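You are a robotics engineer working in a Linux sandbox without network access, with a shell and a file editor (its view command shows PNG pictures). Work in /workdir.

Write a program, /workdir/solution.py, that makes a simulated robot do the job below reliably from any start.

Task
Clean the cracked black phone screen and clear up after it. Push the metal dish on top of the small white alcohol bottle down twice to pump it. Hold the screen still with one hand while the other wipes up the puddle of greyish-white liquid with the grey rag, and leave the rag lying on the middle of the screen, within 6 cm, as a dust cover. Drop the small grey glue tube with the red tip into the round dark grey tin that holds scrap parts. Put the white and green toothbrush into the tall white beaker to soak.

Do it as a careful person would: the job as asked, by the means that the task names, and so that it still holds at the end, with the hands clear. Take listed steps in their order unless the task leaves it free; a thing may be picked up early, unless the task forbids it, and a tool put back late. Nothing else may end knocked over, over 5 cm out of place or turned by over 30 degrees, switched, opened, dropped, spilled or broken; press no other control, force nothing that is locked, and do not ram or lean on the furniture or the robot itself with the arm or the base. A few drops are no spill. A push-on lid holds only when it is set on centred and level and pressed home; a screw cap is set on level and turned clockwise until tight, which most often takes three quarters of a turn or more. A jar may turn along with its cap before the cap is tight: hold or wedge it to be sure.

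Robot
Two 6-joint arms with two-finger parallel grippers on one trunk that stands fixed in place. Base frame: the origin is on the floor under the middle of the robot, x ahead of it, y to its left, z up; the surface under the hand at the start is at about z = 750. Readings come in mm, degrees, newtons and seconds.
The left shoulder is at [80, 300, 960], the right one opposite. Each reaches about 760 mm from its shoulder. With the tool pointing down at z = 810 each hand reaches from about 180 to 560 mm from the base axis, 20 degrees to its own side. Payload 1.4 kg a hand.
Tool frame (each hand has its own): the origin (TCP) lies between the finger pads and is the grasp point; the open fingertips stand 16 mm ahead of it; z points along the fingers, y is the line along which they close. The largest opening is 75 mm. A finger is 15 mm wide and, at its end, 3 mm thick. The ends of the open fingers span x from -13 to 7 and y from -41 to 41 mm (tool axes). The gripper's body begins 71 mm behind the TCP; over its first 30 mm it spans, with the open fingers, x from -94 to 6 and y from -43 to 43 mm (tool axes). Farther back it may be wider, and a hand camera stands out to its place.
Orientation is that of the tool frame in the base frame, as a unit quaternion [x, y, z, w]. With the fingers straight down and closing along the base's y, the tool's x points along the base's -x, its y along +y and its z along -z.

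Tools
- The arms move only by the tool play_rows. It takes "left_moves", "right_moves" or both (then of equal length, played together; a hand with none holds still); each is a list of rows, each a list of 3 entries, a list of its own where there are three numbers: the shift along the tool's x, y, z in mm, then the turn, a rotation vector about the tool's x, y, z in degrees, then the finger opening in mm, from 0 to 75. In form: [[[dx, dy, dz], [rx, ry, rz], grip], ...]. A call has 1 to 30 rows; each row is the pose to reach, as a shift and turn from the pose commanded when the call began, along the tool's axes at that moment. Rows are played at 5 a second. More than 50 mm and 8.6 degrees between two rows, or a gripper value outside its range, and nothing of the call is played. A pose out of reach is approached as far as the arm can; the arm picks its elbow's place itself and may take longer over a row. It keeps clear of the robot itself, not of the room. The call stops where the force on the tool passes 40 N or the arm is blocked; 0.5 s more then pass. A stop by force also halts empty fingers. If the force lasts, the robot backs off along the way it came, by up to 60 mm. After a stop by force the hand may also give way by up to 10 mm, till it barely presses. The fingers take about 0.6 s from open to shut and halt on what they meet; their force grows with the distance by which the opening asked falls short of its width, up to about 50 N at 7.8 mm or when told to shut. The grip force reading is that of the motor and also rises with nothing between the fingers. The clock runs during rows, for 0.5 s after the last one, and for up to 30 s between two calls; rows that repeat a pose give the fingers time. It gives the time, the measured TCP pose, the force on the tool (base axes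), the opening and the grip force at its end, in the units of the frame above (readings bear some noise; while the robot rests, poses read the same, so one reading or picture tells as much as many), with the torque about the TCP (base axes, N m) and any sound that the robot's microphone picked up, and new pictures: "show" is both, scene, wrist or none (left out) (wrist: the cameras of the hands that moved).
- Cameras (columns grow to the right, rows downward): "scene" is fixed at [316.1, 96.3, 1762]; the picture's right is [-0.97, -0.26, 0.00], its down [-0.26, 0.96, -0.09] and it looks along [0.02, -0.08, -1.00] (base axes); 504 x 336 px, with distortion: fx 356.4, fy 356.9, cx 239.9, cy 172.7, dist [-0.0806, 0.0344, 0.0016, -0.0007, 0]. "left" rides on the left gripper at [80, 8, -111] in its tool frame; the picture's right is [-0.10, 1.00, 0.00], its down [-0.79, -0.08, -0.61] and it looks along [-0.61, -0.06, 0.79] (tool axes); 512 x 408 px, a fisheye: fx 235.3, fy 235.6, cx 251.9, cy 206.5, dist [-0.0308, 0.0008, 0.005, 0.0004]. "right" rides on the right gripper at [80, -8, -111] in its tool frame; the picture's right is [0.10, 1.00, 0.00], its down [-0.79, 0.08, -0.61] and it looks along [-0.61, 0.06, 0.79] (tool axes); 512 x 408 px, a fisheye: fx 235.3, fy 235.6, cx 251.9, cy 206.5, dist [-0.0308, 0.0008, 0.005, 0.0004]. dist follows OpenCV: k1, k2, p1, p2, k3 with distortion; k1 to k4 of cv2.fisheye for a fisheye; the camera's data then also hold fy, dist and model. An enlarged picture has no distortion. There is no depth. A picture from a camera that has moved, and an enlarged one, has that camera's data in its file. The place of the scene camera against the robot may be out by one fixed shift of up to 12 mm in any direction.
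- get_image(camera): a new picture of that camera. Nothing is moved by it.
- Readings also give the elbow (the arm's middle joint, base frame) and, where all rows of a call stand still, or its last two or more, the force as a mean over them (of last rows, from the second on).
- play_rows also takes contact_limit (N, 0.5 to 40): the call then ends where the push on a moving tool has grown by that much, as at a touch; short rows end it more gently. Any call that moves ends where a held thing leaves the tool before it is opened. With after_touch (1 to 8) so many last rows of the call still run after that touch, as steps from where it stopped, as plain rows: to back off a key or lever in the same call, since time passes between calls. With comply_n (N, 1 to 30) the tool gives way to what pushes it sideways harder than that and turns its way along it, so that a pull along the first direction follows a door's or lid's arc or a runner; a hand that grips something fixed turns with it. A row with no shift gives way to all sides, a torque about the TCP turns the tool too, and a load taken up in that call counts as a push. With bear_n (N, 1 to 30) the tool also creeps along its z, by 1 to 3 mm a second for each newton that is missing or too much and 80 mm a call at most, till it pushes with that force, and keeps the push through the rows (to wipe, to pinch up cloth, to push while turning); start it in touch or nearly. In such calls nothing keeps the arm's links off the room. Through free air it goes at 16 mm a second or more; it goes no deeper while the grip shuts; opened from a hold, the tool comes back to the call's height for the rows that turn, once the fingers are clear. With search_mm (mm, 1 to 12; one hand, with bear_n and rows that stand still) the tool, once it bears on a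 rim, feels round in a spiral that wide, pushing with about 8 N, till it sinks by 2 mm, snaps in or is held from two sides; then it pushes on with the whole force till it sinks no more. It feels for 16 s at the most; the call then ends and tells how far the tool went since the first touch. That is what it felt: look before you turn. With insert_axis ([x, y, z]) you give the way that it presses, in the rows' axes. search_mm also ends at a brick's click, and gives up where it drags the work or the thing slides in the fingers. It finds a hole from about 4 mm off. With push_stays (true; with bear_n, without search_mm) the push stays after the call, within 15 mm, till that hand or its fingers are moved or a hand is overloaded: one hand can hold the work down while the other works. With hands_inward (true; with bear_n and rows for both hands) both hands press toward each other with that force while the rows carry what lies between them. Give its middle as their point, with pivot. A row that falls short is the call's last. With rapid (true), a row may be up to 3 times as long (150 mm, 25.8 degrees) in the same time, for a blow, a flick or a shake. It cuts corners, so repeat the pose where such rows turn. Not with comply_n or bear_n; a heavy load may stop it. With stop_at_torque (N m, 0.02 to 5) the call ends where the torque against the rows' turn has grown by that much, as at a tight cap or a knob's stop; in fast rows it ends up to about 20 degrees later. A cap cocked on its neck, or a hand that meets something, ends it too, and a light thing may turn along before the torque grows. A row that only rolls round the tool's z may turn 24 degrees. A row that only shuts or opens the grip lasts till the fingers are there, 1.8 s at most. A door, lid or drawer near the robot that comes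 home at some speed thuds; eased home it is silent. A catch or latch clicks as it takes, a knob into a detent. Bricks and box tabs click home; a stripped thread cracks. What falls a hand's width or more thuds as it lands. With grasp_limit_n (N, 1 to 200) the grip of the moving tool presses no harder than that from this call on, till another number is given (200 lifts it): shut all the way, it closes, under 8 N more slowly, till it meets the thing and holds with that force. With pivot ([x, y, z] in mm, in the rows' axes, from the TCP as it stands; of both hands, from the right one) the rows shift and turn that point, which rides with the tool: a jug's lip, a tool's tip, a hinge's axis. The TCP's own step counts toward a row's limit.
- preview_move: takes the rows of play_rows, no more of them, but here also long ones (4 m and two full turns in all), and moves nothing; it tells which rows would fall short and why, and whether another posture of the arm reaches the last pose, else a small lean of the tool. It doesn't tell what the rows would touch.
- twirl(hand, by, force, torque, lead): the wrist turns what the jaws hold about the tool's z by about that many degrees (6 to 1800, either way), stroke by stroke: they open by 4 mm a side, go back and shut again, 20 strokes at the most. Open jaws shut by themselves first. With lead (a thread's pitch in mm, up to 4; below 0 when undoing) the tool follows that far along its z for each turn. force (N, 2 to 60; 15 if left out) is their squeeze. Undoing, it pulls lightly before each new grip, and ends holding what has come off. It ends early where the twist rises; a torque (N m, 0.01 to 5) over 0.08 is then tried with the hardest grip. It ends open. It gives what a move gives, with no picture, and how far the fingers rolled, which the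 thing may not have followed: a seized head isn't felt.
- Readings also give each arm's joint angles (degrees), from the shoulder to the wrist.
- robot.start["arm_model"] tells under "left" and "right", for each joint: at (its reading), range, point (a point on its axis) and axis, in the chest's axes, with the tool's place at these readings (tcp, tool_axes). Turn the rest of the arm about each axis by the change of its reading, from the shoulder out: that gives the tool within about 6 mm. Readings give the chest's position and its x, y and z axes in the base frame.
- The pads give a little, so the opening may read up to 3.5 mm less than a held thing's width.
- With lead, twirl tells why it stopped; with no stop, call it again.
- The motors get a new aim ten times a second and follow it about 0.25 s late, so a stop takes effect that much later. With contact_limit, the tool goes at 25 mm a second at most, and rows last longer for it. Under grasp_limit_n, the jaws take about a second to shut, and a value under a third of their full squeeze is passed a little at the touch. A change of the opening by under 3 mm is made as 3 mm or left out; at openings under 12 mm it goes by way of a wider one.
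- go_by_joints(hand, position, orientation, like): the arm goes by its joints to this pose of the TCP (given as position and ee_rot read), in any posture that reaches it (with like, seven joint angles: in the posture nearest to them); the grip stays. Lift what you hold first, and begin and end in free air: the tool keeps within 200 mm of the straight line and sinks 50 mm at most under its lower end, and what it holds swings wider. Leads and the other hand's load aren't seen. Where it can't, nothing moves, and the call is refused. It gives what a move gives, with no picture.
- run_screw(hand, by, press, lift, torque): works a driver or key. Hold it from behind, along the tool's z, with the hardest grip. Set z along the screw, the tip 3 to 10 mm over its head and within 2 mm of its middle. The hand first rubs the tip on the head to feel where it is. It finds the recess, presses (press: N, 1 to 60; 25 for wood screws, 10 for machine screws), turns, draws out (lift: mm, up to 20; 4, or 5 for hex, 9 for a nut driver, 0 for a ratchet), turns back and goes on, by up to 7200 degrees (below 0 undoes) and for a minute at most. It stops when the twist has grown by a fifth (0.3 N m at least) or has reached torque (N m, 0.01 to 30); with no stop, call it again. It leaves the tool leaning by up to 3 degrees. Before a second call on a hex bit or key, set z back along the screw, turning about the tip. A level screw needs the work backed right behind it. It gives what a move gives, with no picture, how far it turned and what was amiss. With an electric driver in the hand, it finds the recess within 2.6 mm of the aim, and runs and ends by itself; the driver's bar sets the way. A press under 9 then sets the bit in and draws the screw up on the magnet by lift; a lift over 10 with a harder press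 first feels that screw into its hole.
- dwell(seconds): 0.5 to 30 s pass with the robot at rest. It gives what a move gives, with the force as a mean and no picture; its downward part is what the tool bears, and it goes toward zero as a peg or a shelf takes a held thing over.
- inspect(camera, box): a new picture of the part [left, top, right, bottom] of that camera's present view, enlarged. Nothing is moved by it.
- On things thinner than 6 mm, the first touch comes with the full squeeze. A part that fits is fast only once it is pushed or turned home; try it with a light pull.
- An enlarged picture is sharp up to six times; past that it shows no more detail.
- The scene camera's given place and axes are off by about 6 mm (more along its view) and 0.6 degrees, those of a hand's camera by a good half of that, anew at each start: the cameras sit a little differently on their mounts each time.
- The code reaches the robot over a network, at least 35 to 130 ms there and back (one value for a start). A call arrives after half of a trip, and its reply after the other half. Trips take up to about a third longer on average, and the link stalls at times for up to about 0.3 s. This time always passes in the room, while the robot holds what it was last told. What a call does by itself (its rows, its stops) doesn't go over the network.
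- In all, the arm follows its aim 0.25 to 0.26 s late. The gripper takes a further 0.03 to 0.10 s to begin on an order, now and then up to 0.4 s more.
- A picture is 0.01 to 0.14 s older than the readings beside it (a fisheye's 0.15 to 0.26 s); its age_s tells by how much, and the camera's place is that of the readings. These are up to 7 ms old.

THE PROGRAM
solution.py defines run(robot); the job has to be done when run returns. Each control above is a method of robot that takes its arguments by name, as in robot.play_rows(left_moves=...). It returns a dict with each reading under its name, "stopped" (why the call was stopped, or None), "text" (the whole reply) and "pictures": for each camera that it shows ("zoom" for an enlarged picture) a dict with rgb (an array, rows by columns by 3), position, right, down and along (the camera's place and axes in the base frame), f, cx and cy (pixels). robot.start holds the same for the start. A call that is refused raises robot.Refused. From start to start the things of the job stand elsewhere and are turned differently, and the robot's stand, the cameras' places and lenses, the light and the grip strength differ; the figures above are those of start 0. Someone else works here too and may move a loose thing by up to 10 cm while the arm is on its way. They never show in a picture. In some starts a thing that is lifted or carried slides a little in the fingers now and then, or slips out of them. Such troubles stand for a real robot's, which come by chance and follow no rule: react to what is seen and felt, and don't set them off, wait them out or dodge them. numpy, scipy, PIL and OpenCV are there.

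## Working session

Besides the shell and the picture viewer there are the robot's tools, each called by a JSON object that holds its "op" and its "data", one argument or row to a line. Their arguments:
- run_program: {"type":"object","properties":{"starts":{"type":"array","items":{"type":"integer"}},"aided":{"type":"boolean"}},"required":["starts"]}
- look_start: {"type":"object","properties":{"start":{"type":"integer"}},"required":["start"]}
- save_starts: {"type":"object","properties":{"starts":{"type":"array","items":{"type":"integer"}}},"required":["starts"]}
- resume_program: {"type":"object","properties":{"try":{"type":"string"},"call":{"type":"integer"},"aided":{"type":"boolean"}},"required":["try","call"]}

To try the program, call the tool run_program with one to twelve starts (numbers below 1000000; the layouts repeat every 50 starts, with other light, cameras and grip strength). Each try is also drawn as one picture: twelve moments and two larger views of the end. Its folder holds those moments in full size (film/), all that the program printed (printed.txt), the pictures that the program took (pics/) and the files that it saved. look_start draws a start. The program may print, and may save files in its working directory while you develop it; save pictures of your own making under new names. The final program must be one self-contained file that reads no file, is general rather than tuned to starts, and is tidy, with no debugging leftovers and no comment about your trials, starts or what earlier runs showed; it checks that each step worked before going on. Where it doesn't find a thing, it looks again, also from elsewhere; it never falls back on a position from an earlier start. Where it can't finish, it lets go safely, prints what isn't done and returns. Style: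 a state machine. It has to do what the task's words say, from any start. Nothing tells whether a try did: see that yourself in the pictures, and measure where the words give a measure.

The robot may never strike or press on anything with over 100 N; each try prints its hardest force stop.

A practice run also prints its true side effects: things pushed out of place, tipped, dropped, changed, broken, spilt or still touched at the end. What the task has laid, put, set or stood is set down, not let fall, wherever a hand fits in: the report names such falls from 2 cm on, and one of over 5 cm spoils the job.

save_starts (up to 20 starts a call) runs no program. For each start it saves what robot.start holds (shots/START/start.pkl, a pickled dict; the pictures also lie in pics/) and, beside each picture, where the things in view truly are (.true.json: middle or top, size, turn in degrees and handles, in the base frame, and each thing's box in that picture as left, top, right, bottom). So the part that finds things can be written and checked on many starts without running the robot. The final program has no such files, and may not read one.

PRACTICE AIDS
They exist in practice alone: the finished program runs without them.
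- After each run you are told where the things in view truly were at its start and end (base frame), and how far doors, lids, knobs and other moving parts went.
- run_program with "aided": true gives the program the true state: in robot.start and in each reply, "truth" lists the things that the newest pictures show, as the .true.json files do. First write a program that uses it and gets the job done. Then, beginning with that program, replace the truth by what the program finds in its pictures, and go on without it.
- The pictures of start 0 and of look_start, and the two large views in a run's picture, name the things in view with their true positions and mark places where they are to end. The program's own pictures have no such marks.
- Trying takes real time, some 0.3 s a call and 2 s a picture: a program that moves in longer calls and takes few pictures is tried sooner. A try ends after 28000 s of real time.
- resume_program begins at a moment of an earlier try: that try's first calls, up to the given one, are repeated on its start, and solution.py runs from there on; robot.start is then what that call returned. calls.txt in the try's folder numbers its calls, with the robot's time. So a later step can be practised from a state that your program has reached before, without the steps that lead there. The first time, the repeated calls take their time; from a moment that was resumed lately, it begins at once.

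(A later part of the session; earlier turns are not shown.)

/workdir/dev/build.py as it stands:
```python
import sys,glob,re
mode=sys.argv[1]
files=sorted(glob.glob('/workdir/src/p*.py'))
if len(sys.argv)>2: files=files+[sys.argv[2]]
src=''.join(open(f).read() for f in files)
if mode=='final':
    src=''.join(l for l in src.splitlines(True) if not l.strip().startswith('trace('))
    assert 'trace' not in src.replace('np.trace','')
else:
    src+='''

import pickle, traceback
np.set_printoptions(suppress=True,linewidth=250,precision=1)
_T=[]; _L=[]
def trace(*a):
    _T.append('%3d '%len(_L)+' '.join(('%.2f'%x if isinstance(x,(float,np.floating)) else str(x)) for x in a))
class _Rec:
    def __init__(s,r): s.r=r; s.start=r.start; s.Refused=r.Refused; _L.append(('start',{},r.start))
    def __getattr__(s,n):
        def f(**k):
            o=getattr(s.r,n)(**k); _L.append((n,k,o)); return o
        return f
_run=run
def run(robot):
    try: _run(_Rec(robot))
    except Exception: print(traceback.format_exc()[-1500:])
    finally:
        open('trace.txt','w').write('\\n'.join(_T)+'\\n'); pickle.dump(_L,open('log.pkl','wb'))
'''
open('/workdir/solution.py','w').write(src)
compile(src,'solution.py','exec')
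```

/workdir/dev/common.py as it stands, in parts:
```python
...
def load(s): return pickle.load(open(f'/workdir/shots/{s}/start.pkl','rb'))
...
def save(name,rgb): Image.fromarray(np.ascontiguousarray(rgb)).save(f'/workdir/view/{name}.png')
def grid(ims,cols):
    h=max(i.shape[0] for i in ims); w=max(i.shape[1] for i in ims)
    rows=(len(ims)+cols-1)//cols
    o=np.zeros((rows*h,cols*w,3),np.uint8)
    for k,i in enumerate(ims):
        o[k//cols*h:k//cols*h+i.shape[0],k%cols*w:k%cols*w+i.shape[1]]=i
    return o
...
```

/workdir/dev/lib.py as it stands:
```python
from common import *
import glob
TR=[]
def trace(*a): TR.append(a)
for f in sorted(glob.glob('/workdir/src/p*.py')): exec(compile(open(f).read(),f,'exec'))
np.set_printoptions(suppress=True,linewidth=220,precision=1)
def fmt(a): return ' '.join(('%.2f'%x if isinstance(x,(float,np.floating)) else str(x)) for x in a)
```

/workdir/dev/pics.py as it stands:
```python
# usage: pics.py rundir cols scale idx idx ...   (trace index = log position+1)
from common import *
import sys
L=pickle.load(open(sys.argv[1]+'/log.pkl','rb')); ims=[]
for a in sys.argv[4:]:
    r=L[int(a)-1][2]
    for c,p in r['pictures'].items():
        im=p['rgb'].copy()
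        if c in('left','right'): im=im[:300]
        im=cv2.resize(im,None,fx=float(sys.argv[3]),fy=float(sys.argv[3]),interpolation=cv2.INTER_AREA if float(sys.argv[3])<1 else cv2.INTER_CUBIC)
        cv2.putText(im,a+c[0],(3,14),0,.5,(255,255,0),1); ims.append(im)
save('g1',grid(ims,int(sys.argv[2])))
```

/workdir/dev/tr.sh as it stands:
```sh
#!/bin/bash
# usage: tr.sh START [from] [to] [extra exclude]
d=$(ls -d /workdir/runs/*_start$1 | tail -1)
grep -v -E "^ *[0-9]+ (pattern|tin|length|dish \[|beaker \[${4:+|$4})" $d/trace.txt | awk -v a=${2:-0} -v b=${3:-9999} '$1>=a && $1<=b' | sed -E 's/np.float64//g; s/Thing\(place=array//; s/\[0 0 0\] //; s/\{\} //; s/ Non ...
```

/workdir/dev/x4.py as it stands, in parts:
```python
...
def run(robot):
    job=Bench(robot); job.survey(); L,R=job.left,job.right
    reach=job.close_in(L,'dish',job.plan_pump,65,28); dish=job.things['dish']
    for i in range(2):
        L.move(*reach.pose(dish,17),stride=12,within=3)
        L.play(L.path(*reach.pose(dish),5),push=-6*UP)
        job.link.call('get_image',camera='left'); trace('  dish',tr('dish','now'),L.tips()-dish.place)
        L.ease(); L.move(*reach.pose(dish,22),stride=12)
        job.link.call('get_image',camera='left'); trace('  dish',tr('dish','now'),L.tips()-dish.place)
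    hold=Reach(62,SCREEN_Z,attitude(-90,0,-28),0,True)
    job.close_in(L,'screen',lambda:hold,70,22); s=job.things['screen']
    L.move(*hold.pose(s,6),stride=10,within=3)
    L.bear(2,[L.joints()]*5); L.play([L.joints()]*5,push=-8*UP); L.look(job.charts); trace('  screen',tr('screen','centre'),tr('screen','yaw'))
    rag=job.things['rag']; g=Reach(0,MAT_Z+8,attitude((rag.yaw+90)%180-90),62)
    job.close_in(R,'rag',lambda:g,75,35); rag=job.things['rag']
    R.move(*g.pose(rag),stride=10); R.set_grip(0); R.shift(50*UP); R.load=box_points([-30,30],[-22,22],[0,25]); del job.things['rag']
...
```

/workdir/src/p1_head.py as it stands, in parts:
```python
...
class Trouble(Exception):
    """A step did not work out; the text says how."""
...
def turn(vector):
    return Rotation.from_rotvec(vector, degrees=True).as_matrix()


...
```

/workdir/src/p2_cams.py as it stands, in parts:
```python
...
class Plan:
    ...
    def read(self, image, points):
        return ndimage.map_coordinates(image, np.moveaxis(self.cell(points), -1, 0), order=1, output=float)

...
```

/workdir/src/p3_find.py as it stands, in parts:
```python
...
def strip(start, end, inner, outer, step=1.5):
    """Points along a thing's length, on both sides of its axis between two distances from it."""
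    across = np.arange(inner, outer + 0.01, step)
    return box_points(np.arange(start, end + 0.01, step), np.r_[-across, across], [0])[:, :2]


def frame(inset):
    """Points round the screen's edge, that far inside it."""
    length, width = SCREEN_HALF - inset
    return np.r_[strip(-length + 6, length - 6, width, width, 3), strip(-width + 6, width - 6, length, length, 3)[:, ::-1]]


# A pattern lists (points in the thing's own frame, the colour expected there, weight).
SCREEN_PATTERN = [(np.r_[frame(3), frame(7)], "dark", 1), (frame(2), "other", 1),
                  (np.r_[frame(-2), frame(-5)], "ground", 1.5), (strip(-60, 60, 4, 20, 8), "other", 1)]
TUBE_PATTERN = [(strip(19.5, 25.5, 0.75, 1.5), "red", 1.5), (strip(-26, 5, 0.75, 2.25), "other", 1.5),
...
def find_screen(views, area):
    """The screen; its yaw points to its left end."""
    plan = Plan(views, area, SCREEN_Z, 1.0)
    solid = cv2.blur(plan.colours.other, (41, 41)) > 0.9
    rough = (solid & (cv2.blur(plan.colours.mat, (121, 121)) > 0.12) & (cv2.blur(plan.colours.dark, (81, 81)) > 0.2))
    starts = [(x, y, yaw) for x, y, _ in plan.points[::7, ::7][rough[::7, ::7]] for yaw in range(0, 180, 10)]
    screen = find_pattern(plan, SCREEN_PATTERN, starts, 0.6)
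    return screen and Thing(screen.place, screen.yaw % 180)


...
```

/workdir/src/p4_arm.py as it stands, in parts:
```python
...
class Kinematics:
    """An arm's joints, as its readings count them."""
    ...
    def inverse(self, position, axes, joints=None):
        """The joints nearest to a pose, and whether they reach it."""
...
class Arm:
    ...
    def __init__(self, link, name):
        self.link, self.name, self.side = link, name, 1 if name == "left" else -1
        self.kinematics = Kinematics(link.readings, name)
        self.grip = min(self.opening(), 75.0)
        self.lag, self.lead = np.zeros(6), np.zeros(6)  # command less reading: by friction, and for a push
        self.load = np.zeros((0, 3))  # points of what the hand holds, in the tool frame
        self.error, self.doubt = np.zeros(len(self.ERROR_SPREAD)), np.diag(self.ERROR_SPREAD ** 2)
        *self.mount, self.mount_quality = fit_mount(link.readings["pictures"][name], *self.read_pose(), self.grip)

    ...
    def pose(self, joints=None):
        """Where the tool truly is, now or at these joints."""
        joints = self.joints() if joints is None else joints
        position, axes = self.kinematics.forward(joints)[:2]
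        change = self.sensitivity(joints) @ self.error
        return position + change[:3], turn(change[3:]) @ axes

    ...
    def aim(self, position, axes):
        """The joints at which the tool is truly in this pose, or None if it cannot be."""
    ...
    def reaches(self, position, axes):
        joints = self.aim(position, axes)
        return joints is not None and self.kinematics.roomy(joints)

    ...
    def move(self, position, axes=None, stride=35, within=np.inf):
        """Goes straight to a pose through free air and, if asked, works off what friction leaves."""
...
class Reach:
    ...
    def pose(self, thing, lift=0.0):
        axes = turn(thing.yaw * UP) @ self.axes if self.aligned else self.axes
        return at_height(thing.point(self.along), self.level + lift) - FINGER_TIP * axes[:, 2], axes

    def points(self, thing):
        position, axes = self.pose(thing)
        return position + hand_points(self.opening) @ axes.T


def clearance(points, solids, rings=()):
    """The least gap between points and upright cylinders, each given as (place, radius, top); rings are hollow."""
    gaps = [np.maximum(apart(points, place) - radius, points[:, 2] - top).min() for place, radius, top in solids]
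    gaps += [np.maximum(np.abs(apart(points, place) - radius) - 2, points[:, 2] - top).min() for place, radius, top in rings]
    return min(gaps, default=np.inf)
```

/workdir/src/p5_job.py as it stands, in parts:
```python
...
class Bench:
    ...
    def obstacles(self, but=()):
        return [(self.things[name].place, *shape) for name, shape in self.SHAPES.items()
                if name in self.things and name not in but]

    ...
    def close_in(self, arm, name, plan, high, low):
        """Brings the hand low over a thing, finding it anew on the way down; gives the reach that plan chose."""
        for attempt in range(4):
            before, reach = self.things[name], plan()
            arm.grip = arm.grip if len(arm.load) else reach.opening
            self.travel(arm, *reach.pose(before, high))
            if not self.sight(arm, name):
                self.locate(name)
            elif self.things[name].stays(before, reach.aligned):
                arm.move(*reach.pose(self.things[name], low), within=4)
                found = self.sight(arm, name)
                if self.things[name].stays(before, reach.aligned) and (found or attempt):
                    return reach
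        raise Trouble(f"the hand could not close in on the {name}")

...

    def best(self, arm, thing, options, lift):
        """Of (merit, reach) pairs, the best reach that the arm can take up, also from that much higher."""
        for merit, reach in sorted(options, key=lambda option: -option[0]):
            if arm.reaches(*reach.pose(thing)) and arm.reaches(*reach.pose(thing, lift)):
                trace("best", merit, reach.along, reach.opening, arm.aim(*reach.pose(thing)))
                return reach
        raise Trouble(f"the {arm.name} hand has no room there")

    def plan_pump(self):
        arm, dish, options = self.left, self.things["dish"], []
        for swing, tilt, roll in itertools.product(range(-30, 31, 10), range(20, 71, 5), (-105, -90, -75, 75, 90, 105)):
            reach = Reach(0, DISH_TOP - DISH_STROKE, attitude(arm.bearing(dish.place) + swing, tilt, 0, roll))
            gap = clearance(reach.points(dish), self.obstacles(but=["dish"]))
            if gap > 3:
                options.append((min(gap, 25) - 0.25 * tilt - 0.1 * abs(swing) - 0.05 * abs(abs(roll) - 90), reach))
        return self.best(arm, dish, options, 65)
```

```bash
cd /workdir/dev; ./tr.sh 9 11 999 learn
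```

```text
 12 spot screen ([388.8, -92.7, 755.]), yaw=(87.2)
 12 spot beaker ([606., 15., 866.]), yaw=0.0
 12 spot dish ([718. , 18.8, 845.]), yaw=0.0
 12 spot tin ([441., 180., 785.]), yaw=0.0
 12 spot tube ([395.5, 105.7, 754.]), yaw=(176.9)
 12 spot brush ([499.5, -230.1, 762.]), yaw=(45.1)
 12 spot rag ([372.8, -204.4, 768.]), yaw=(-168.8), size=((58.0), (47.0)))
 12 best -1.51 0 0.00 [13.7 76.7 41.1 3.8 64.9 87.3]
 12 travel left [707.9 28.3 911.] levels 2 gap 28.64
 13 play left 30 tips [692.8 37.2 943.3] miss [1.2 -1.4 3.4] F [-12.9 3. 1.2] w 0.00 t23.10
 14 play left 6 tips [718.7 17.6 932.9] miss [-0.7 -0.7 2.] F [-15.8 3.3 1.1] w 0.00 t24.90
 15 play left 6 tips [719.1 17.5 903.8] miss [1.1 -1.3 0.8] F [-11.6 2.8 -0.5] w 0.00 t26.70
 16 spot dish ([716. , 19.2, 845.]), yaw=0.0
 17 play left 4 tips [714. 18.9 857.4] miss [-1.6 -0.4 -8.5] F [-12.2 1.7 1.3] w 0.00 t28.90
 18 play left 3 tips [712.5 19.4 851.9] miss [-3. 0.1 -14.] F [9.5 -2.8 -1.3] w 0.00 t30.10
 19 play left 3 tips [715.5 20.6 862.3] miss [-0.3 1.3 -3.7] F [-1.4 -0.4 -1.3] w 0.00 t31.40
 20 spot dish ([715.6, 21.2, 845.]), yaw=0.0
 21 play left 3 tips [714.5 22.1 850.7] miss [-0.9 0.9 -4.3] F [-5.4 0.5 1.1] w 0.00 t33.10
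 22 play left 3 tips [716.1 21.2 857.4] miss [0.5 -0. 2.4] F [-2.9 0.6 0.4] w 0.00 t34.30
 23 play left 9 [-0. -0. -6.] tips [713. 22.6 834.3] miss [-2.3 1.3 -3.6] F [0.1 1.1 7.4] w 0.00 t36.80
 24 dish [7.0] [-2.6 1.4 -10.7]
 25 play left 4 tips [714.1 20.3 838.9] miss [0.9 -2.1 4.4] F [-9.1 2.9 2.8] w 0.00 t38.40
 26 play left 5 tips [716.1 23.4 854.1] miss [0.7 2. -5.7] F [5.4 -0.4 -2.7] w 0.00 t40.00
 27 dish [-0.0] [0.5 2.2 9.1]
 28 play left 3 tips [716.3 21.5 856.5] miss [0.8 0.2 1.6] F [5.7 -0.9 -1.5] w 0.00 t41.40
 29 play left 8 [-0. -0. -6.] tips [713.8 22.7 834.1] miss [-1.6 1.4 -3.9] F [5.5 -1.5 7.3] w 0.00 t43.80
 30 dish [7.0] [-1.8 1.5 -10.9]
 31 play left 4 tips [714.8 20.9 838.6] miss [0.6 -1.6 4.3] F [6.1 -0.7 -0.2] w 0.00 t45.30
 32 play left 5 tips [713.3 21.6 853.5] miss [-1.9 0.3 -6.3] F [3. -0.2 -1.7] w 0.00 t46.90
 33 dish [-0.0] [-2.3 0.4 8.5]
 33 travel left [392.2 -23.3 839.1] levels 4 gap 33.87
 34 play left 5 tips [715.2 22.7 908.6] miss [1.9 1.1 2.9] F [1. -0.7 -2.] w 0.00 t48.80
 35 play left 25 tips [391.2 -29.5 902.8] miss [-0.7 1.2 2.8] F [2.4 -0.3 -0.7] w 0.00 t54.50
 36 play left 6 tips [391.3 -29.9 827.9] miss [-0.6 0.8 2.9] F [-1.5 1.3 2.1] w 0.00 t56.30
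 37 spot screen ([388.7, -92.4, 755.]), yaw=(86.7)
 38 play left 5 tips [391.7 -31.2 776.9] miss [-0.5 -0.8 -0.1] F [2.3 -1.9 -0.5] w 0.00 t59.00
 39 spot screen ([298.1, -70.8, 755.]), yaw=(89.3)
 39 travel left [298.9 -1.3 839.1] levels 2 gap 47.13
 40 play left 4 tips [392.7 -31.6 801.5] miss [1.9 0.6 -0.1] F [1.7 -1. -1.4] w 0.00 t61.30
 41 play left 7 tips [299.1 -6.7 823.8] miss [0.5 2.1 -1.2] F [3.8 -1.6 -1.2] w 0.00 t63.40
 42 play left 3 tips [297.8 -8.8 826.1] miss [-0.9 -0. 1.] F [1.9 -0.8 -1.1] w 0.00 t64.60
 43 spot screen None
```

```bash
cd /workdir/dev; cat > b4.py <<'E'
from lib import *
import sys
L=pickle.load(open(sys.argv[1]+'/log.pkl','rb')); name=sys.argv[2]; K=Kinematics(L[0][2],name); prev=None
for i,(c,k,r) in enumerate(L):
    if c!='play_rows' or name+'_moves' not in k: continue
    q=np.array(r[name+'_joint angles'])[K.real]; p=np.array(r[name+'_position']); a=Rotation.from_quat(r[name+'_ee_rot']).as_matrix()
    qq=K.inverse(p,a,q)[0]
    if prev is not None and int(sys.argv[3])<=i+1<=int(sys.argv[4]):
        row=k[name+'_moves'][-1]; qc=K.inverse(prev[1]+prev[2]@row[0],prev[2]@turn(row[1]),prev[0])[0]
        print(i+1,'q',q,'ik-q',qq-q,'dcmd',qc-prev[0],'dq',q-prev[3],r['text'].split('\n')[0][:90])
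    prev=(qq,p,a,q)
E
python3 b4.py ../runs/009_start9 left 14 34 | sed -E 's/  +/ /g'; python3 pics.py ../runs/009_start9 2 1.2 37 39; grep -E "^ *(37|39) pattern" ../runs/009_start9/trace.txt
```

```text
14 q [ 13.6 64.1 55.1 -10.6 64.2 89.1] ik-q [ 0. 0.1 -0.1 -0. -0. -0.1] dcmd [ 0.6 11. -15.9 2.7 -2.2 6.2] dq [ 0.7 10.3 -14.3 1.9 -1.9 6.2] time_s: 24.9
15 q [13.7 72.1 35.4 14. 64.7 87.2] ik-q [ 0. 0.1 -0.2 0.2 0. 0. ] dcmd [ 0.2 6.9 -17.5 23.6 1.4 -2.4] dq [ 0.1 8. -19.7 24.6 0.5 -1.9] time_s: 26.7
17 q [13.4 72.9 42.3 6.8 63.2 86.6] ik-q [ 0. 0.2 -0.2 -0. -0. 0. ] dcmd [-0.7 0.4 8. -8.6 -2. -0.5] dq [-0.3 0.8 6.9 -7.2 -1.5 -0.6] time_s: 28.9
18 q [13.4 72.8 44.1 5.1 63.3 87.1] ik-q [ 0. -0. -0.1 0. 0. -0.1] dcmd [-0. -1.1 0.7 -1. 0.5 0.7] dq [ 0. -0.1 1.8 -1.7 0.1 0.5] time_s: 30.1
19 q [13.3 72.3 43. 5.8 63.4 86.6] ik-q [-0. 0.1 -0.1 0.1 -0.1 0.1] dcmd [-0.1 -0.7 -1.1 0.8 -0.1 -0.7] dq [-0.1 -0.5 -1.1 0.7 0.1 -0.5] time_s: 31.4
21 q [13. 72.7 44.9 3.4 63.4 86.6] ik-q [ 0. 0.1 -0.2 0.1 -0. -0.1] dcmd [-0.3 1.8 2.2 -2.8 0. 0.1] dq [-0.3 0.4 1.9 -2.4 0. 0. ] time_s: 33.1
22 q [13. 72.5 44.1 3.8 63.3 86.8] ik-q [ 0.1 0.1 0.1 -0.1 0. 0. ] dcmd [ 0.2 -0.4 -1. 0.8 -0.2 0.5] dq [ 0. -0.2 -0.8 0.4 -0.1 0.2] time_s: 34.3
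23 q [13. 74.5 44.6 2.8 63.2 86.3] ik-q [-0. 0.1 -0.2 0.1 0. -0. ] dcmd [ 0. 5.4 2.3 3.7 2.1 -1.8] dq [ 0. 2. 0.5 -1. -0.1 -0.5] time_s: 36.8
25 q [13.1 74.4 44.6 1.7 62.8 86.2] ik-q [-0. 0.1 -0.3 0.3 0.1 -0.1] dcmd [-0.1 -4.2 1.1 -5.8 -1.7 0.9] dq [ 0.1 -0.1 0. -1.1 -0.4 -0.1] time_s: 38.4
26 q [13. 72.8 43.3 5.6 63.9 86.9] ik-q [ 0. 0. -0. -0. 0. -0.1] dcmd [-0.1 -3.8 -0.9 2.2 0.4 1.2] dq [-0.1 -1.6 -1.3 3.9 1.1 0.7] time_s: 40.0
28 q [13.1 72.7 43.7 4.5 63.6 86.8] ik-q [-0. 0.1 -0.4 0.4 0. -0.1] dcmd [ 0.2 -0.1 1.1 -1.8 -0.6 -0.5] dq [ 0.1 -0.1 0.4 -1.1 -0.3 -0.1] time_s: 41.4
29 q [13. 74.3 45.5 1.3 63.4 86.3] ik-q [-0. 0.1 -0.4 0.3 -0. -0.1] dcmd [-0.1 6. 3.1 3.1 1.8 -1.2] dq [-0.1 1.6 1.8 -3.2 -0.2 -0.5] time_s: 43.8
31 q [13. 74.1 46. -0.3 63.1 86.3] ik-q [ 0. 0. -0.2 0.2 -0. -0. ] dcmd [-0.1 -4.5 1.8 -7.3 -1.4 0.8] dq [ 0. -0.2 0.5 -1.6 -0.3 0. ] time_s: 45.3
32 q [13.1 72.9 42.9 6.6 63.2 86.6] ik-q [-0. 0. 0. -0.1 0.1 0. ] dcmd [ 0. -3.3 -2. 4.5 0.2 1.2] dq [ 0.1 -1.2 -3.1 6.9 0.1 0.3] time_s: 46.9
34 q [13. 69.4 37.2 15.7 63.5 86.7] ik-q [-0. 0.2 -0.5 0.3 -0. -0.1] dcmd [-0. -3.8 -5.3 9. -0. 0. ] dq [-0.1 -3.5 -5.7 9.1 0.3 0.1] time_s: 48.8
 37 pattern 0.69 0.99
 39 pattern 0.61 0.90
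```

View /workdir/view/g1.png

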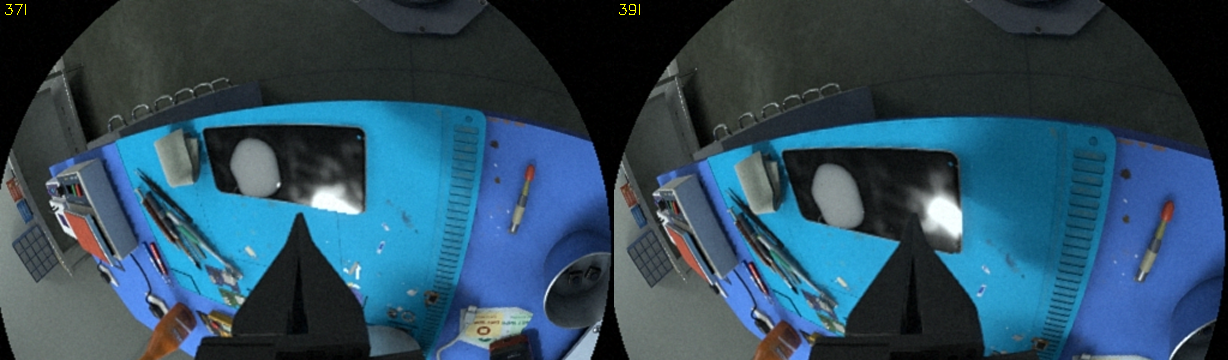

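```bash
cd /workdir; python3 - <<'E'
f=open('src/p3_find.py').read()
f=f.replace('''SCREEN_PATTERN = [(np.r_[frame(3), frame(7)], "dark", 1), (frame(2), "other", 1),
                  (np.r_[frame(-2), frame(-5)], "ground", 1.5), (strip(-60, 60, 4, 20, 8), "other", 1)]''',
'''SCREEN_PATTERN = [(np.r_[frame(3), frame(7)], "dark", 0.5), (frame(2), "other", 1.5),
                  (np.r_[frame(-2), frame(-5)], "ground", 3), (strip(-60, 60, 4, 20, 8), "other", 0.7)]''')
f=f.replace("(cv2.blur(plan.colours.dark, (81, 81)) > 0.2)","(cv2.blur(plan.colours.dark, (81, 81)) > 0.12)")
open('src/p3_find.py','w').write(f)
j=open('src/p5_job.py').read()
a=j.index("    def best("); b=j.index("    def plan_pump")
j=j[:a]+'''    def best(self, arm, thing, options, lift):
        """Of (merit, reach) pairs, the best reach that the arm can take up, also from that much higher.

        A nearly straight elbow counts against a reach, because the arm settles badly there."""
        chosen, highest = None, -np.inf
        for merit, reach in sorted(options, key=lambda option: -option[0]):
            if merit < highest:
                break
            if arm.reaches(*reach.pose(thing)) and arm.reaches(*reach.pose(thing, lift)):
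                merit -= 0.6 * max(56 - arm.aim(*reach.pose(thing))[2], 0)
                if merit > highest:
                    chosen, highest = reach, merit
        if chosen is None:
            raise Trouble(f"the {arm.name} hand has no room there")
        trace("best", highest, chosen.along, chosen.opening, arm.aim(*chosen.pose(thing)), "gap", clearance(chosen.points(thing), [o for o in self.obstacles() if o[0] is not thing.place]))
        return chosen

'''+j[b:]
j=j.replace("arm.move(*reach.pose(self.things[name], low), within=4)","arm.move(*reach.pose(self.things[name], low), stride=20)")
j=j.replace("range(20, 71, 5), (-105","range(20, 76, 5), (-105")
open('src/p5_job.py','w').write(j)
x=open('dev/x4.py').read()
x=x.replace("job.plan_pump,65,28","job.plan_pump,75,38").replace("L.move(*reach.pose(dish,17),stride=12,within=3)","L.move(*reach.pose(dish,13),stride=12)").replace("reach.pose(dish,22)","reach.pose(dish,38)")
open('dev/x4.py','w').write(x)
E
cd dev; python3 build.py dev x4.py
```

```text
(no output)
```

{"op": "run_program", "data": {
  "starts": [9],
  "aided": true
}}

```text
start 9: the program ran to its end; ended at 187 s after 105 calls; force stops 0; side effects: none; picture: runs/010_start9/film.png
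truly, at the start (base frame, mm): alcohol dish middle [725.0, 25.0, 843.0], slid to -0.0 (shut 0.0, open 7.0); grey cleaning rag middle [383.0, -199.0, 767.0], its own corners [[352.0, -185.0, 762.0], [367.0, -173.0, 756.0], [358.0, -184.0, 756.0], [360.0, -199.0, 755.0]], 30% lying open; cracked phone screen middle [397.0, -87.0, 754.0], turned -93.0 degrees; small glue tube middle [404.0, 112.0, 754.0], turned -3.0 degrees; scrap tin middle [450.0, 185.0, 768.0], turned -90.0 degrees; cleaning brush middle [508.0, -224.0, 761.0], turned 45.0 degrees; waste water beaker middle [615.0, 20.0, 811.0], turned -90.0 degrees; tweezer leaf middle [439.0, -279.0, 757.0], turned to -0.0 degrees (shut 0.0, open 3.0); black tweezers middle [437.0, -282.0, 754.0], turned -132.0 degrees; cross precision screwdriver middle [487.0, -290.0, 759.0], turned 26.0 degrees; flux syringe middle [480.0, -317.0, 759.0], turned 26.0 degrees; flux brush middle [502.0, -294.0, 756.0], turned 26.0 degrees; steel probe middle [498.0, -274.0, 755.0], turned 18.0 degrees; dead camera module middle [450.0, 202.0, 757.0], turned -90.0 degrees; nylon pry stick middle [502.0, -260.0, 754.0], turned 26.0 degrees; dead camera module middle [458.0, 185.0, 757.0], turned -70.0 degrees
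truly, at the end (base frame, mm): alcohol dish middle [725.0, 25.0, 843.0], slid to -0.0 (shut 0.0, open 7.0); grey cleaning rag middle [393.0, -101.0, 771.0], its own corners [[366.0, -87.0, 780.0], [385.0, -73.0, 773.0], [371.0, -78.0, 767.0], [369.0, -88.0, 763.0]], 28% lying open; cracked phone screen middle [396.0, -86.0, 754.0], turned -93.0 degrees; small glue tube middle [404.0, 112.0, 754.0], turned -3.0 degrees; scrap tin middle [450.0, 185.0, 768.0], turned -90.0 degrees; cleaning brush middle [508.0, -224.0, 761.0], turned 45.0 degrees; waste water beaker middle [615.0, 20.0, 811.0], turned -90.0 degrees; microscope head middle [517.0, 470.0, 961.0], slid to 30.0 (shut 0.0, open 30.0); focus knob middle [572.0, 438.0, 962.0], turned to 269.8 degrees (shut 0.0, open 270.0); heat switch middle [400.0, -475.0, 811.0], turned to -9.0 degrees (shut -9.0, open 9.0); vacuum switch middle [400.0, -505.0, 811.0], turned to -9.0 degrees (shut -9.0, open 9.0); tweezer leaf middle [439.0, -279.0, 757.0], turned to -0.0 degrees (shut 0.0, open 3.0); black tweezers middle [437.0, -282.0, 754.0], turned -132.0 degrees; cross precision screwdriver middle [487.0, -290.0, 759.0], turned 26.0 degrees; flux syringe middle [480.0, -317.0, 759.0], turned 26.0 degrees; dead camera module middle [450.0, 202.0, 757.0], turned -90.0 degrees
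truly, parts that move: alcohol dish slides from 0 (shut) to 7 (open) mm: -0 at the start, -0 to 7 on the way, -0 at the end; tweezer leaf turns from 0 (shut) to 3 (open) degrees: -0 at the start, -0 to -0 on the way, -0 at the end; heat switch turns from -9 (shut) to 9 (open) degrees: -9 at the start, -9 to -9 on the way, -9 at the end; vacuum switch turns from -9 (shut) to 9 (open) degrees: -9 at the start, -9 to -9 on the way, -9 at the end; microscope head slides from 0 (shut) to 30 (open) mm: 30 at the start, 30 to 30 on the way, 30 at the end; focus knob turns from 0 (shut) to 270 (open) degrees: 269.8 at the start, 269.8 to 269.8 on the way, 269.8 at the end; flip phone lid turns from 0 (shut) to 160 (open) degrees: -0 at the start, -0 to -0 on the way, -0 at the end
```

```bash
cd /workdir/dev; ./tr.sh 9 12 999 'learn|spot|travel' | sed 's/play //'
```

```text
 12 best -7.40 0 0.00 [13.4 75.7 48.1 -7.5 63.4 89.5] gap 16.31
 13 left 30 tips [699.2 31.9 947.9] miss [1.6 -1.9 3.5] F [-13.3 3. 0.] w 0.00 t24.30
 14 left 5 tips [717.6 18.9 937.2] miss [-0.4 0. -0.8] F [-8.5 2.4 -0.2] w 0.00 t26.00
 15 left 4 tips [716.8 18.2 910.2] miss [-1. -0.5 -2.7] F [7.3 -1.7 0.2] w 0.00 t27.40
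 17 left 5 tips [716.8 19.4 875.4] miss [0.1 -0.7 -0.5] F [-4.9 -0.3 2.3] w 0.00 t29.70
 19 left 6 tips [714. 20.7 849.3] miss [-1.5 -0.4 -1.7] F [6.7 -2.6 -0.9] w 0.00 t32.00
 20 left 6 [-0. -0. -6.] tips [714.4 21.3 835.8] miss [-1. 0. -2.1] F [0.9 0.5 6.9] w 0.00 t33.90
 21 dish [7.0] [-1.2 0.1 -9.2]
 22 left 4 tips [715.5 20.8 841.8] miss [0.8 -0.2 5.6] F [-2.4 1.3 2.6] w 0.00 t35.50
 23 left 7 tips [714.5 21.4 862.] miss [-0.5 -0.1 -13.5] F [4.3 0.4 -2.] w 0.00 t37.50
 24 dish [-0.0] [-1.1 0.2 17.]
 25 left 4 tips [718.4 23.3 861.] miss [2.5 2.1 10.] F [0.4 -1.7 1.8] w 0.00 t39.10
 26 left 10 [-0. -0. -6.] tips [715.2 19.7 835.4] miss [-0.2 -1.5 -2.5] F [-1.9 0.9 7.3] w 0.00 t41.70
 27 dish [7.0] [-0.4 -1.5 -9.6]
 28 left 4 tips [718. 18.7 841.1] miss [2.4 -0.9 5.4] F [-8.8 2.3 4.5] w 0.00 t43.60
 29 left 7 tips [713.9 24. 858.2] miss [-1. 2.5 -17.4] F [9.2 -2. -1.9] w 0.00 t45.70
 30 dish [-0.0] [-1.7 2.8 13.2]
 31 left 5 tips [714.6 24.1 907.9] miss [0.7 0.1 1.1] F [4.2 -0.2 -2.] w 0.00 t47.50
 32 left 27 tips [389.5 -29. 902.] miss [-2.2 1.7 2.] F [7. -3.4 -0.8] w 0.00 t53.60
 33 left 6 tips [394.6 -31.2 829.8] miss [2.7 -0.3 5.] F [1.1 -1.2 2.2] w 0.00 t55.40
 35 left 7 tips [391.2 -29.9 774.4] miss [-0.6 0.6 -2.6] F [-0.7 -0.5 2.4] w 0.00 t58.50
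 37 left 5 tips [390.5 -29.8 758.5] miss [-1.6 -0.8 -2.5] F [0. 0.3 1.5] w 0.00 t61.00
 38 left 3 tips [389.7 -26.9 758.6] miss [-2.3 2.1 -2.5] F [3.2 -1.4 -2.8] w 0.00 t62.20
 39 left 3 tips [393.7 -32.1 761.5] miss [1.4 -2.9 0.6] F [-1.3 1.2 -1.6] w 0.00 t63.40
 40 left 3 tips [392. -26.9 759.] miss [-0.1 2.2 -2.] F [4.8 -3.5 -1.9] w 0.00 t64.70
 41 left 5 {'bear_n': 2} tips [395.1 -28.1 756.4] miss [2.8 -1.1 -2.5] F [0. -0.8 2.2] w 0.00 t66.30
 42 left 5 [-0. -0. -8.] tips [394. -26.8 752.7] miss [-1. 1.1 -3.7] F [-0.9 -0.4 8.3] w 0.00 t67.90
 43 screen [[397.0, -87.0, 754.0]] [-93.0]
 44 right 17 tips [370.1 -205.1 834.9] miss [-2.4 -0.3 -1.2] F [-3.6 -1.7 0.] w 61.90 t72.30
 45 right 3 tips [374.5 -204.6 835.7] miss [1.8 -0. -0.3] F [-1. 0.3 -0.4] w 61.90 t73.60
 47 right 6 tips [376.8 -203.4 795.6] miss [-0.1 0.5 -0.4] F [-0.7 0.2 0.9] w 61.90 t75.90
 49 right 8 tips [376.5 -203.5 760.1] miss [-0.6 -0.1 -0.9] F [0.1 -0.7 2.1] w 61.90 t78.70
 50 right 2 tips [377.5 -204. 758.8] miss [0.9 -0.3 -1.4] F [1. 0. 1.3] w 8.70 t81.20
 51 right 5 tips [375.8 -204.5 807.2] miss [-1.6 -0.5 -1.6] F [0.4 -0.9 -1.9] w 8.40 t83.00
 53 right 8 tips [386. -153.6 790.1] miss [-0.4 -2.2 0.1] F [-2.7 -1.4 0.4] w 8.40 t85.70
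 56 right 7 tips [383.6 -150.9 761.3] miss [-2.5 0.1 1.3] F [-0.7 -1.2 3.8] w 8.40 t88.60
 57 right 3 tips [384.2 -149.8 760.8] miss [-1.9 1. 0.8] F [-1. -0.5 4.2] w 8.40 t89.80
 58 right 3 tips [384.4 -149.4 760.9] miss [-1.7 1.4 0.9] F [-3.7 -0.2 4.9] w 8.40 t91.10
 59 right 3 tips [385.9 -149.3 760.4] miss [-0.3 1.5 0.4] F [-0.5 -0.5 4.4] w 8.40 t92.30
 61 right 13 tips [396. -88.2 761.2] miss [6.3 -2.1 1.3] F [-4.2 -4. 2.9] w 8.40 t95.90
 62 right 7 tips [387.1 -150.1 789.2] miss [0.8 1.1 -5.8] F [4.1 1.1 -1.6] w 8.40 t97.90
 63 screen [[397.0, -87.0, 754.0]] [-93.0]
 64 right 8 tips [405.9 -151.3 764.5] miss [1.6 0.6 1.5] F [-4.3 -0.1 1.] w 8.40 t100.50
 65 right 4 {'bear_n': 1.5} tips [406. -150.3 761.3] miss [0.1 0.9 -3.2] F [-1.7 -0.1 3.8] w 8.40 t101.90
 67 right 13 {'bear_n': 1.5} tips [409.4 -85.2 760.8] miss [1.9 -1.4 -0.4] F [-3.4 -3.8 4.1] w 8.40 t105.50
 67 at [6.8 -20.] (8, -18)
 68 right 6 {'bear_n': 1.5} tips [405.6 -78.8 760.] miss [15.2 3.8 -0.5] F [4.6 -0.8 6.5] w 8.40 t107.30
 68 at [13. -15.8] (8, 0)
 69 right 14 {'bear_n': 1.5} tips [387.3 -128.1 758.4] miss [0.8 21.5 -1.2] F [3.6 2.9 5.5] w 8.40 t110.80
 69 at [-37.1 0.1] (-60, 0)
 70 right 7 {'bear_n': 1.5} tips [371.3 -149. 758.2] miss [2.8 0.9 -0.1] F [5.2 3.1 5.3] w 8.40 t112.80
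 70 at [-58.7 15.] (-60, 18)
 71 right 13 {'bear_n': 1.5} tips [354.4 -104.7 759.8] miss [-16.2 -21. 0.7] F [-1.3 -2.6 5.3] w 8.40 t116.00
 71 at [-15.3 34.1] (8, 18)
 72 right 4 tips [351.8 -104.1 791.8] miss [-2.4 0.5 -8.1] F [0.9 -1.2 -2.1] w 8.40 t117.50
 73 right 12 tips [379.8 -202. 823.1] miss [-3.8 -0.8 -2.] F [1.7 1.2 -1.6] w 8.40 t120.50
 74 screen [[397.0, -86.0, 754.0]] [-93.0] [394.8 -27.6 755.4] [-1.1 0.1 8.9]
 76 right 6 tips [401.7 -152.1 784.6] miss [-2.4 -0.2 -0.4] F [-4.9 -1.7 1.2] w 8.40 t123.40
 77 right 6 tips [402. -152.9 763.] miss [-2. -1. -0.1] F [-0.6 -0.4 2.3] w 8.40 t125.30
 78 right 4 {'bear_n': 3} tips [402.1 -152.1 759.9] miss [0.1 0.8 -3.1] F [-0.7 -0.6 4.9] w 8.40 t126.70
 79 right 14 {'bear_n': 3} tips [409.7 -85.8 759.8] miss [2.1 -1.8 -0.1] F [-4.4 -3.7 5.7] w 8.40 t130.10
 79 at [6.3 -20.2] (8, -18)
 80 right 6 {'bear_n': 3} tips [406.3 -77.8 759.5] miss [15.9 4.9 -0.] F [4.6 -0.6 7.3] w 8.40 t132.00
 80 at [14.1 -16.5] (8, 0)
 81 right 15 {'bear_n': 3} tips [389.8 -127.1 758.] miss [3.2 22.5 -1.] F [3.4 4.2 6.9] w 8.40 t135.60
 81 at [-36. -2.4] (-60, 0)
 82 right 7 {'bear_n': 3} tips [372. -149.1 757.7] miss [3.5 0.6 -0.3] F [4. 2.9 5.4] w 8.40 t137.60
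 82 at [-58.8 14.3] (-60, 18)
 83 right 13 {'bear_n': 3} tips [354.4 -108.7 759.] miss [-16.1 -24.9 0.4] F [-2.5 -3.6 7.8] w 8.40 t140.90
 83 at [-19.4 33.9] (8, 18)
 84 right 8 {'bear_n': 3} tips [365. -86.6 759.4] miss [-15.6 -3.5 0.] F [-0.7 -2.1 6.5] w 8.40 t143.10
 84 at [3.3 24.3] (8, 8)
 85 right 13 {'bear_n': 3} tips [386. -121.9 757.3] miss [7.2 27.1 -1.6] F [1.8 3.3 8.1] w 8.40 t146.30
 85 at [-30.9 1.6] (-60, 8)
 86 right 7 {'bear_n': 3} tips [398.8 -150.9 757.4] miss [4.3 0.3 0.2] F [-3.2 1.9 7.4] w 8.40 t148.40
 86 at [-59.3 -12.6] (-60, -8)
 87 right 13 {'bear_n': 3} tips [400.2 -106.5 758.8] miss [2.7 -21.9 1.] F [-4.2 -4.3 7.3] w 8.10 t151.60
 87 at [-14.9 -11.8] (8, -8)
 88 right 4 tips [395.9 -103.2 785.5] miss [-4.2 3.5 -13.5] F [0.6 -1.6 -2.3] w 8.10 t153.00
 89 right 11 tips [379.8 -200.4 826.6] miss [-3.9 1. 1.5] F [4. 0.9 -0.2] w 8.10 t155.90
 90 screen [[396.0, -86.0, 754.0]] [-93.0] [394.4 -27.3 755.6] [-0.8 0.7 9.4]
 93 right 10 tips [387.5 -96.7 792.1] miss [-1.4 -0.8 2.1] F [-5.9 -2.8 -1.2] w 8.10 t159.90
 94 right 7 tips [384.2 -97. 763.] miss [-4.5 -0.9 -0.1] F [-2.2 -2. 1.6] w 8.10 t161.90
 95 right 2 tips [384.6 -96.6 762.5] miss [0.3 0.4 -0.5] F [0.8 0.8 1.1] w 45.10 t167.70
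 96 right 5 tips [382.7 -98. 819.5] miss [-1.8 -1.4 -3.] F [0.5 -0.9 -1.8] w 45.10 t169.40
 99 right 22 tips [310.2 -325.7 1069.5] miss [0.8 -0.8 2.6] F [-0.2 1.7 -1.9] w 45.10 t175.50
100 right 3 tips [308.5 -325.6 1068.4] miss [-0.8 -0.7 1.6] F [-0.4 -0.5 0.6] w 45.10 t176.70
101 left 4 tips [393.7 -28.7 757.3] miss [-0.6 -0.9 1.3] F [0.4 0.1 6.8] w 0.00 t178.10
102 left 5 tips [389.5 -23.8 790.3] miss [-3.9 4.2 -16.9] F [0.8 -0.6 -3.3] w 0.00 t179.80
103 left 26 tips [306. 325.2 1070.3] miss [-3.4 -0.1 3.4] F [-0.3 -1.3 -2.] w 0.00 t185.60
104 left 3 tips [307.7 323.8 1069.1] miss [-1.6 -1.4 2.2] F [-2.4 0.3 -4.] w 0.00 t186.90
```

```bash
cd /workdir/dev; cat > crop.py <<'E'
# usage: crop.py rundir cols scale x0 y0 x1 y1 idx...
from common import *
import sys
L=pickle.load(open(sys.argv[1]+'/log.pkl','rb')); ims=[]; x0,y0,x1,y1=map(int,sys.argv[4:8]); s=float(sys.argv[3])
for a in sys.argv[8:]:
    for c,p in L[int(a)-1][2]['pictures'].items():
        im=cv2.resize(p['rgb'][y0:y1,x0:x1].copy(),None,fx=s,fy=s,interpolation=cv2.INTER_CUBIC)
        cv2.putText(im,a+c[0],(3,14),0,.5,(255,255,0),1); ims.append(im)
save('g1',grid(ims,int(sys.argv[2])))
E
python3 crop.py ../runs/010_start9 3 2.2 90 90 300 240 43 55 60 63 66 74 90 97 91
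```

```text
(no output)
```

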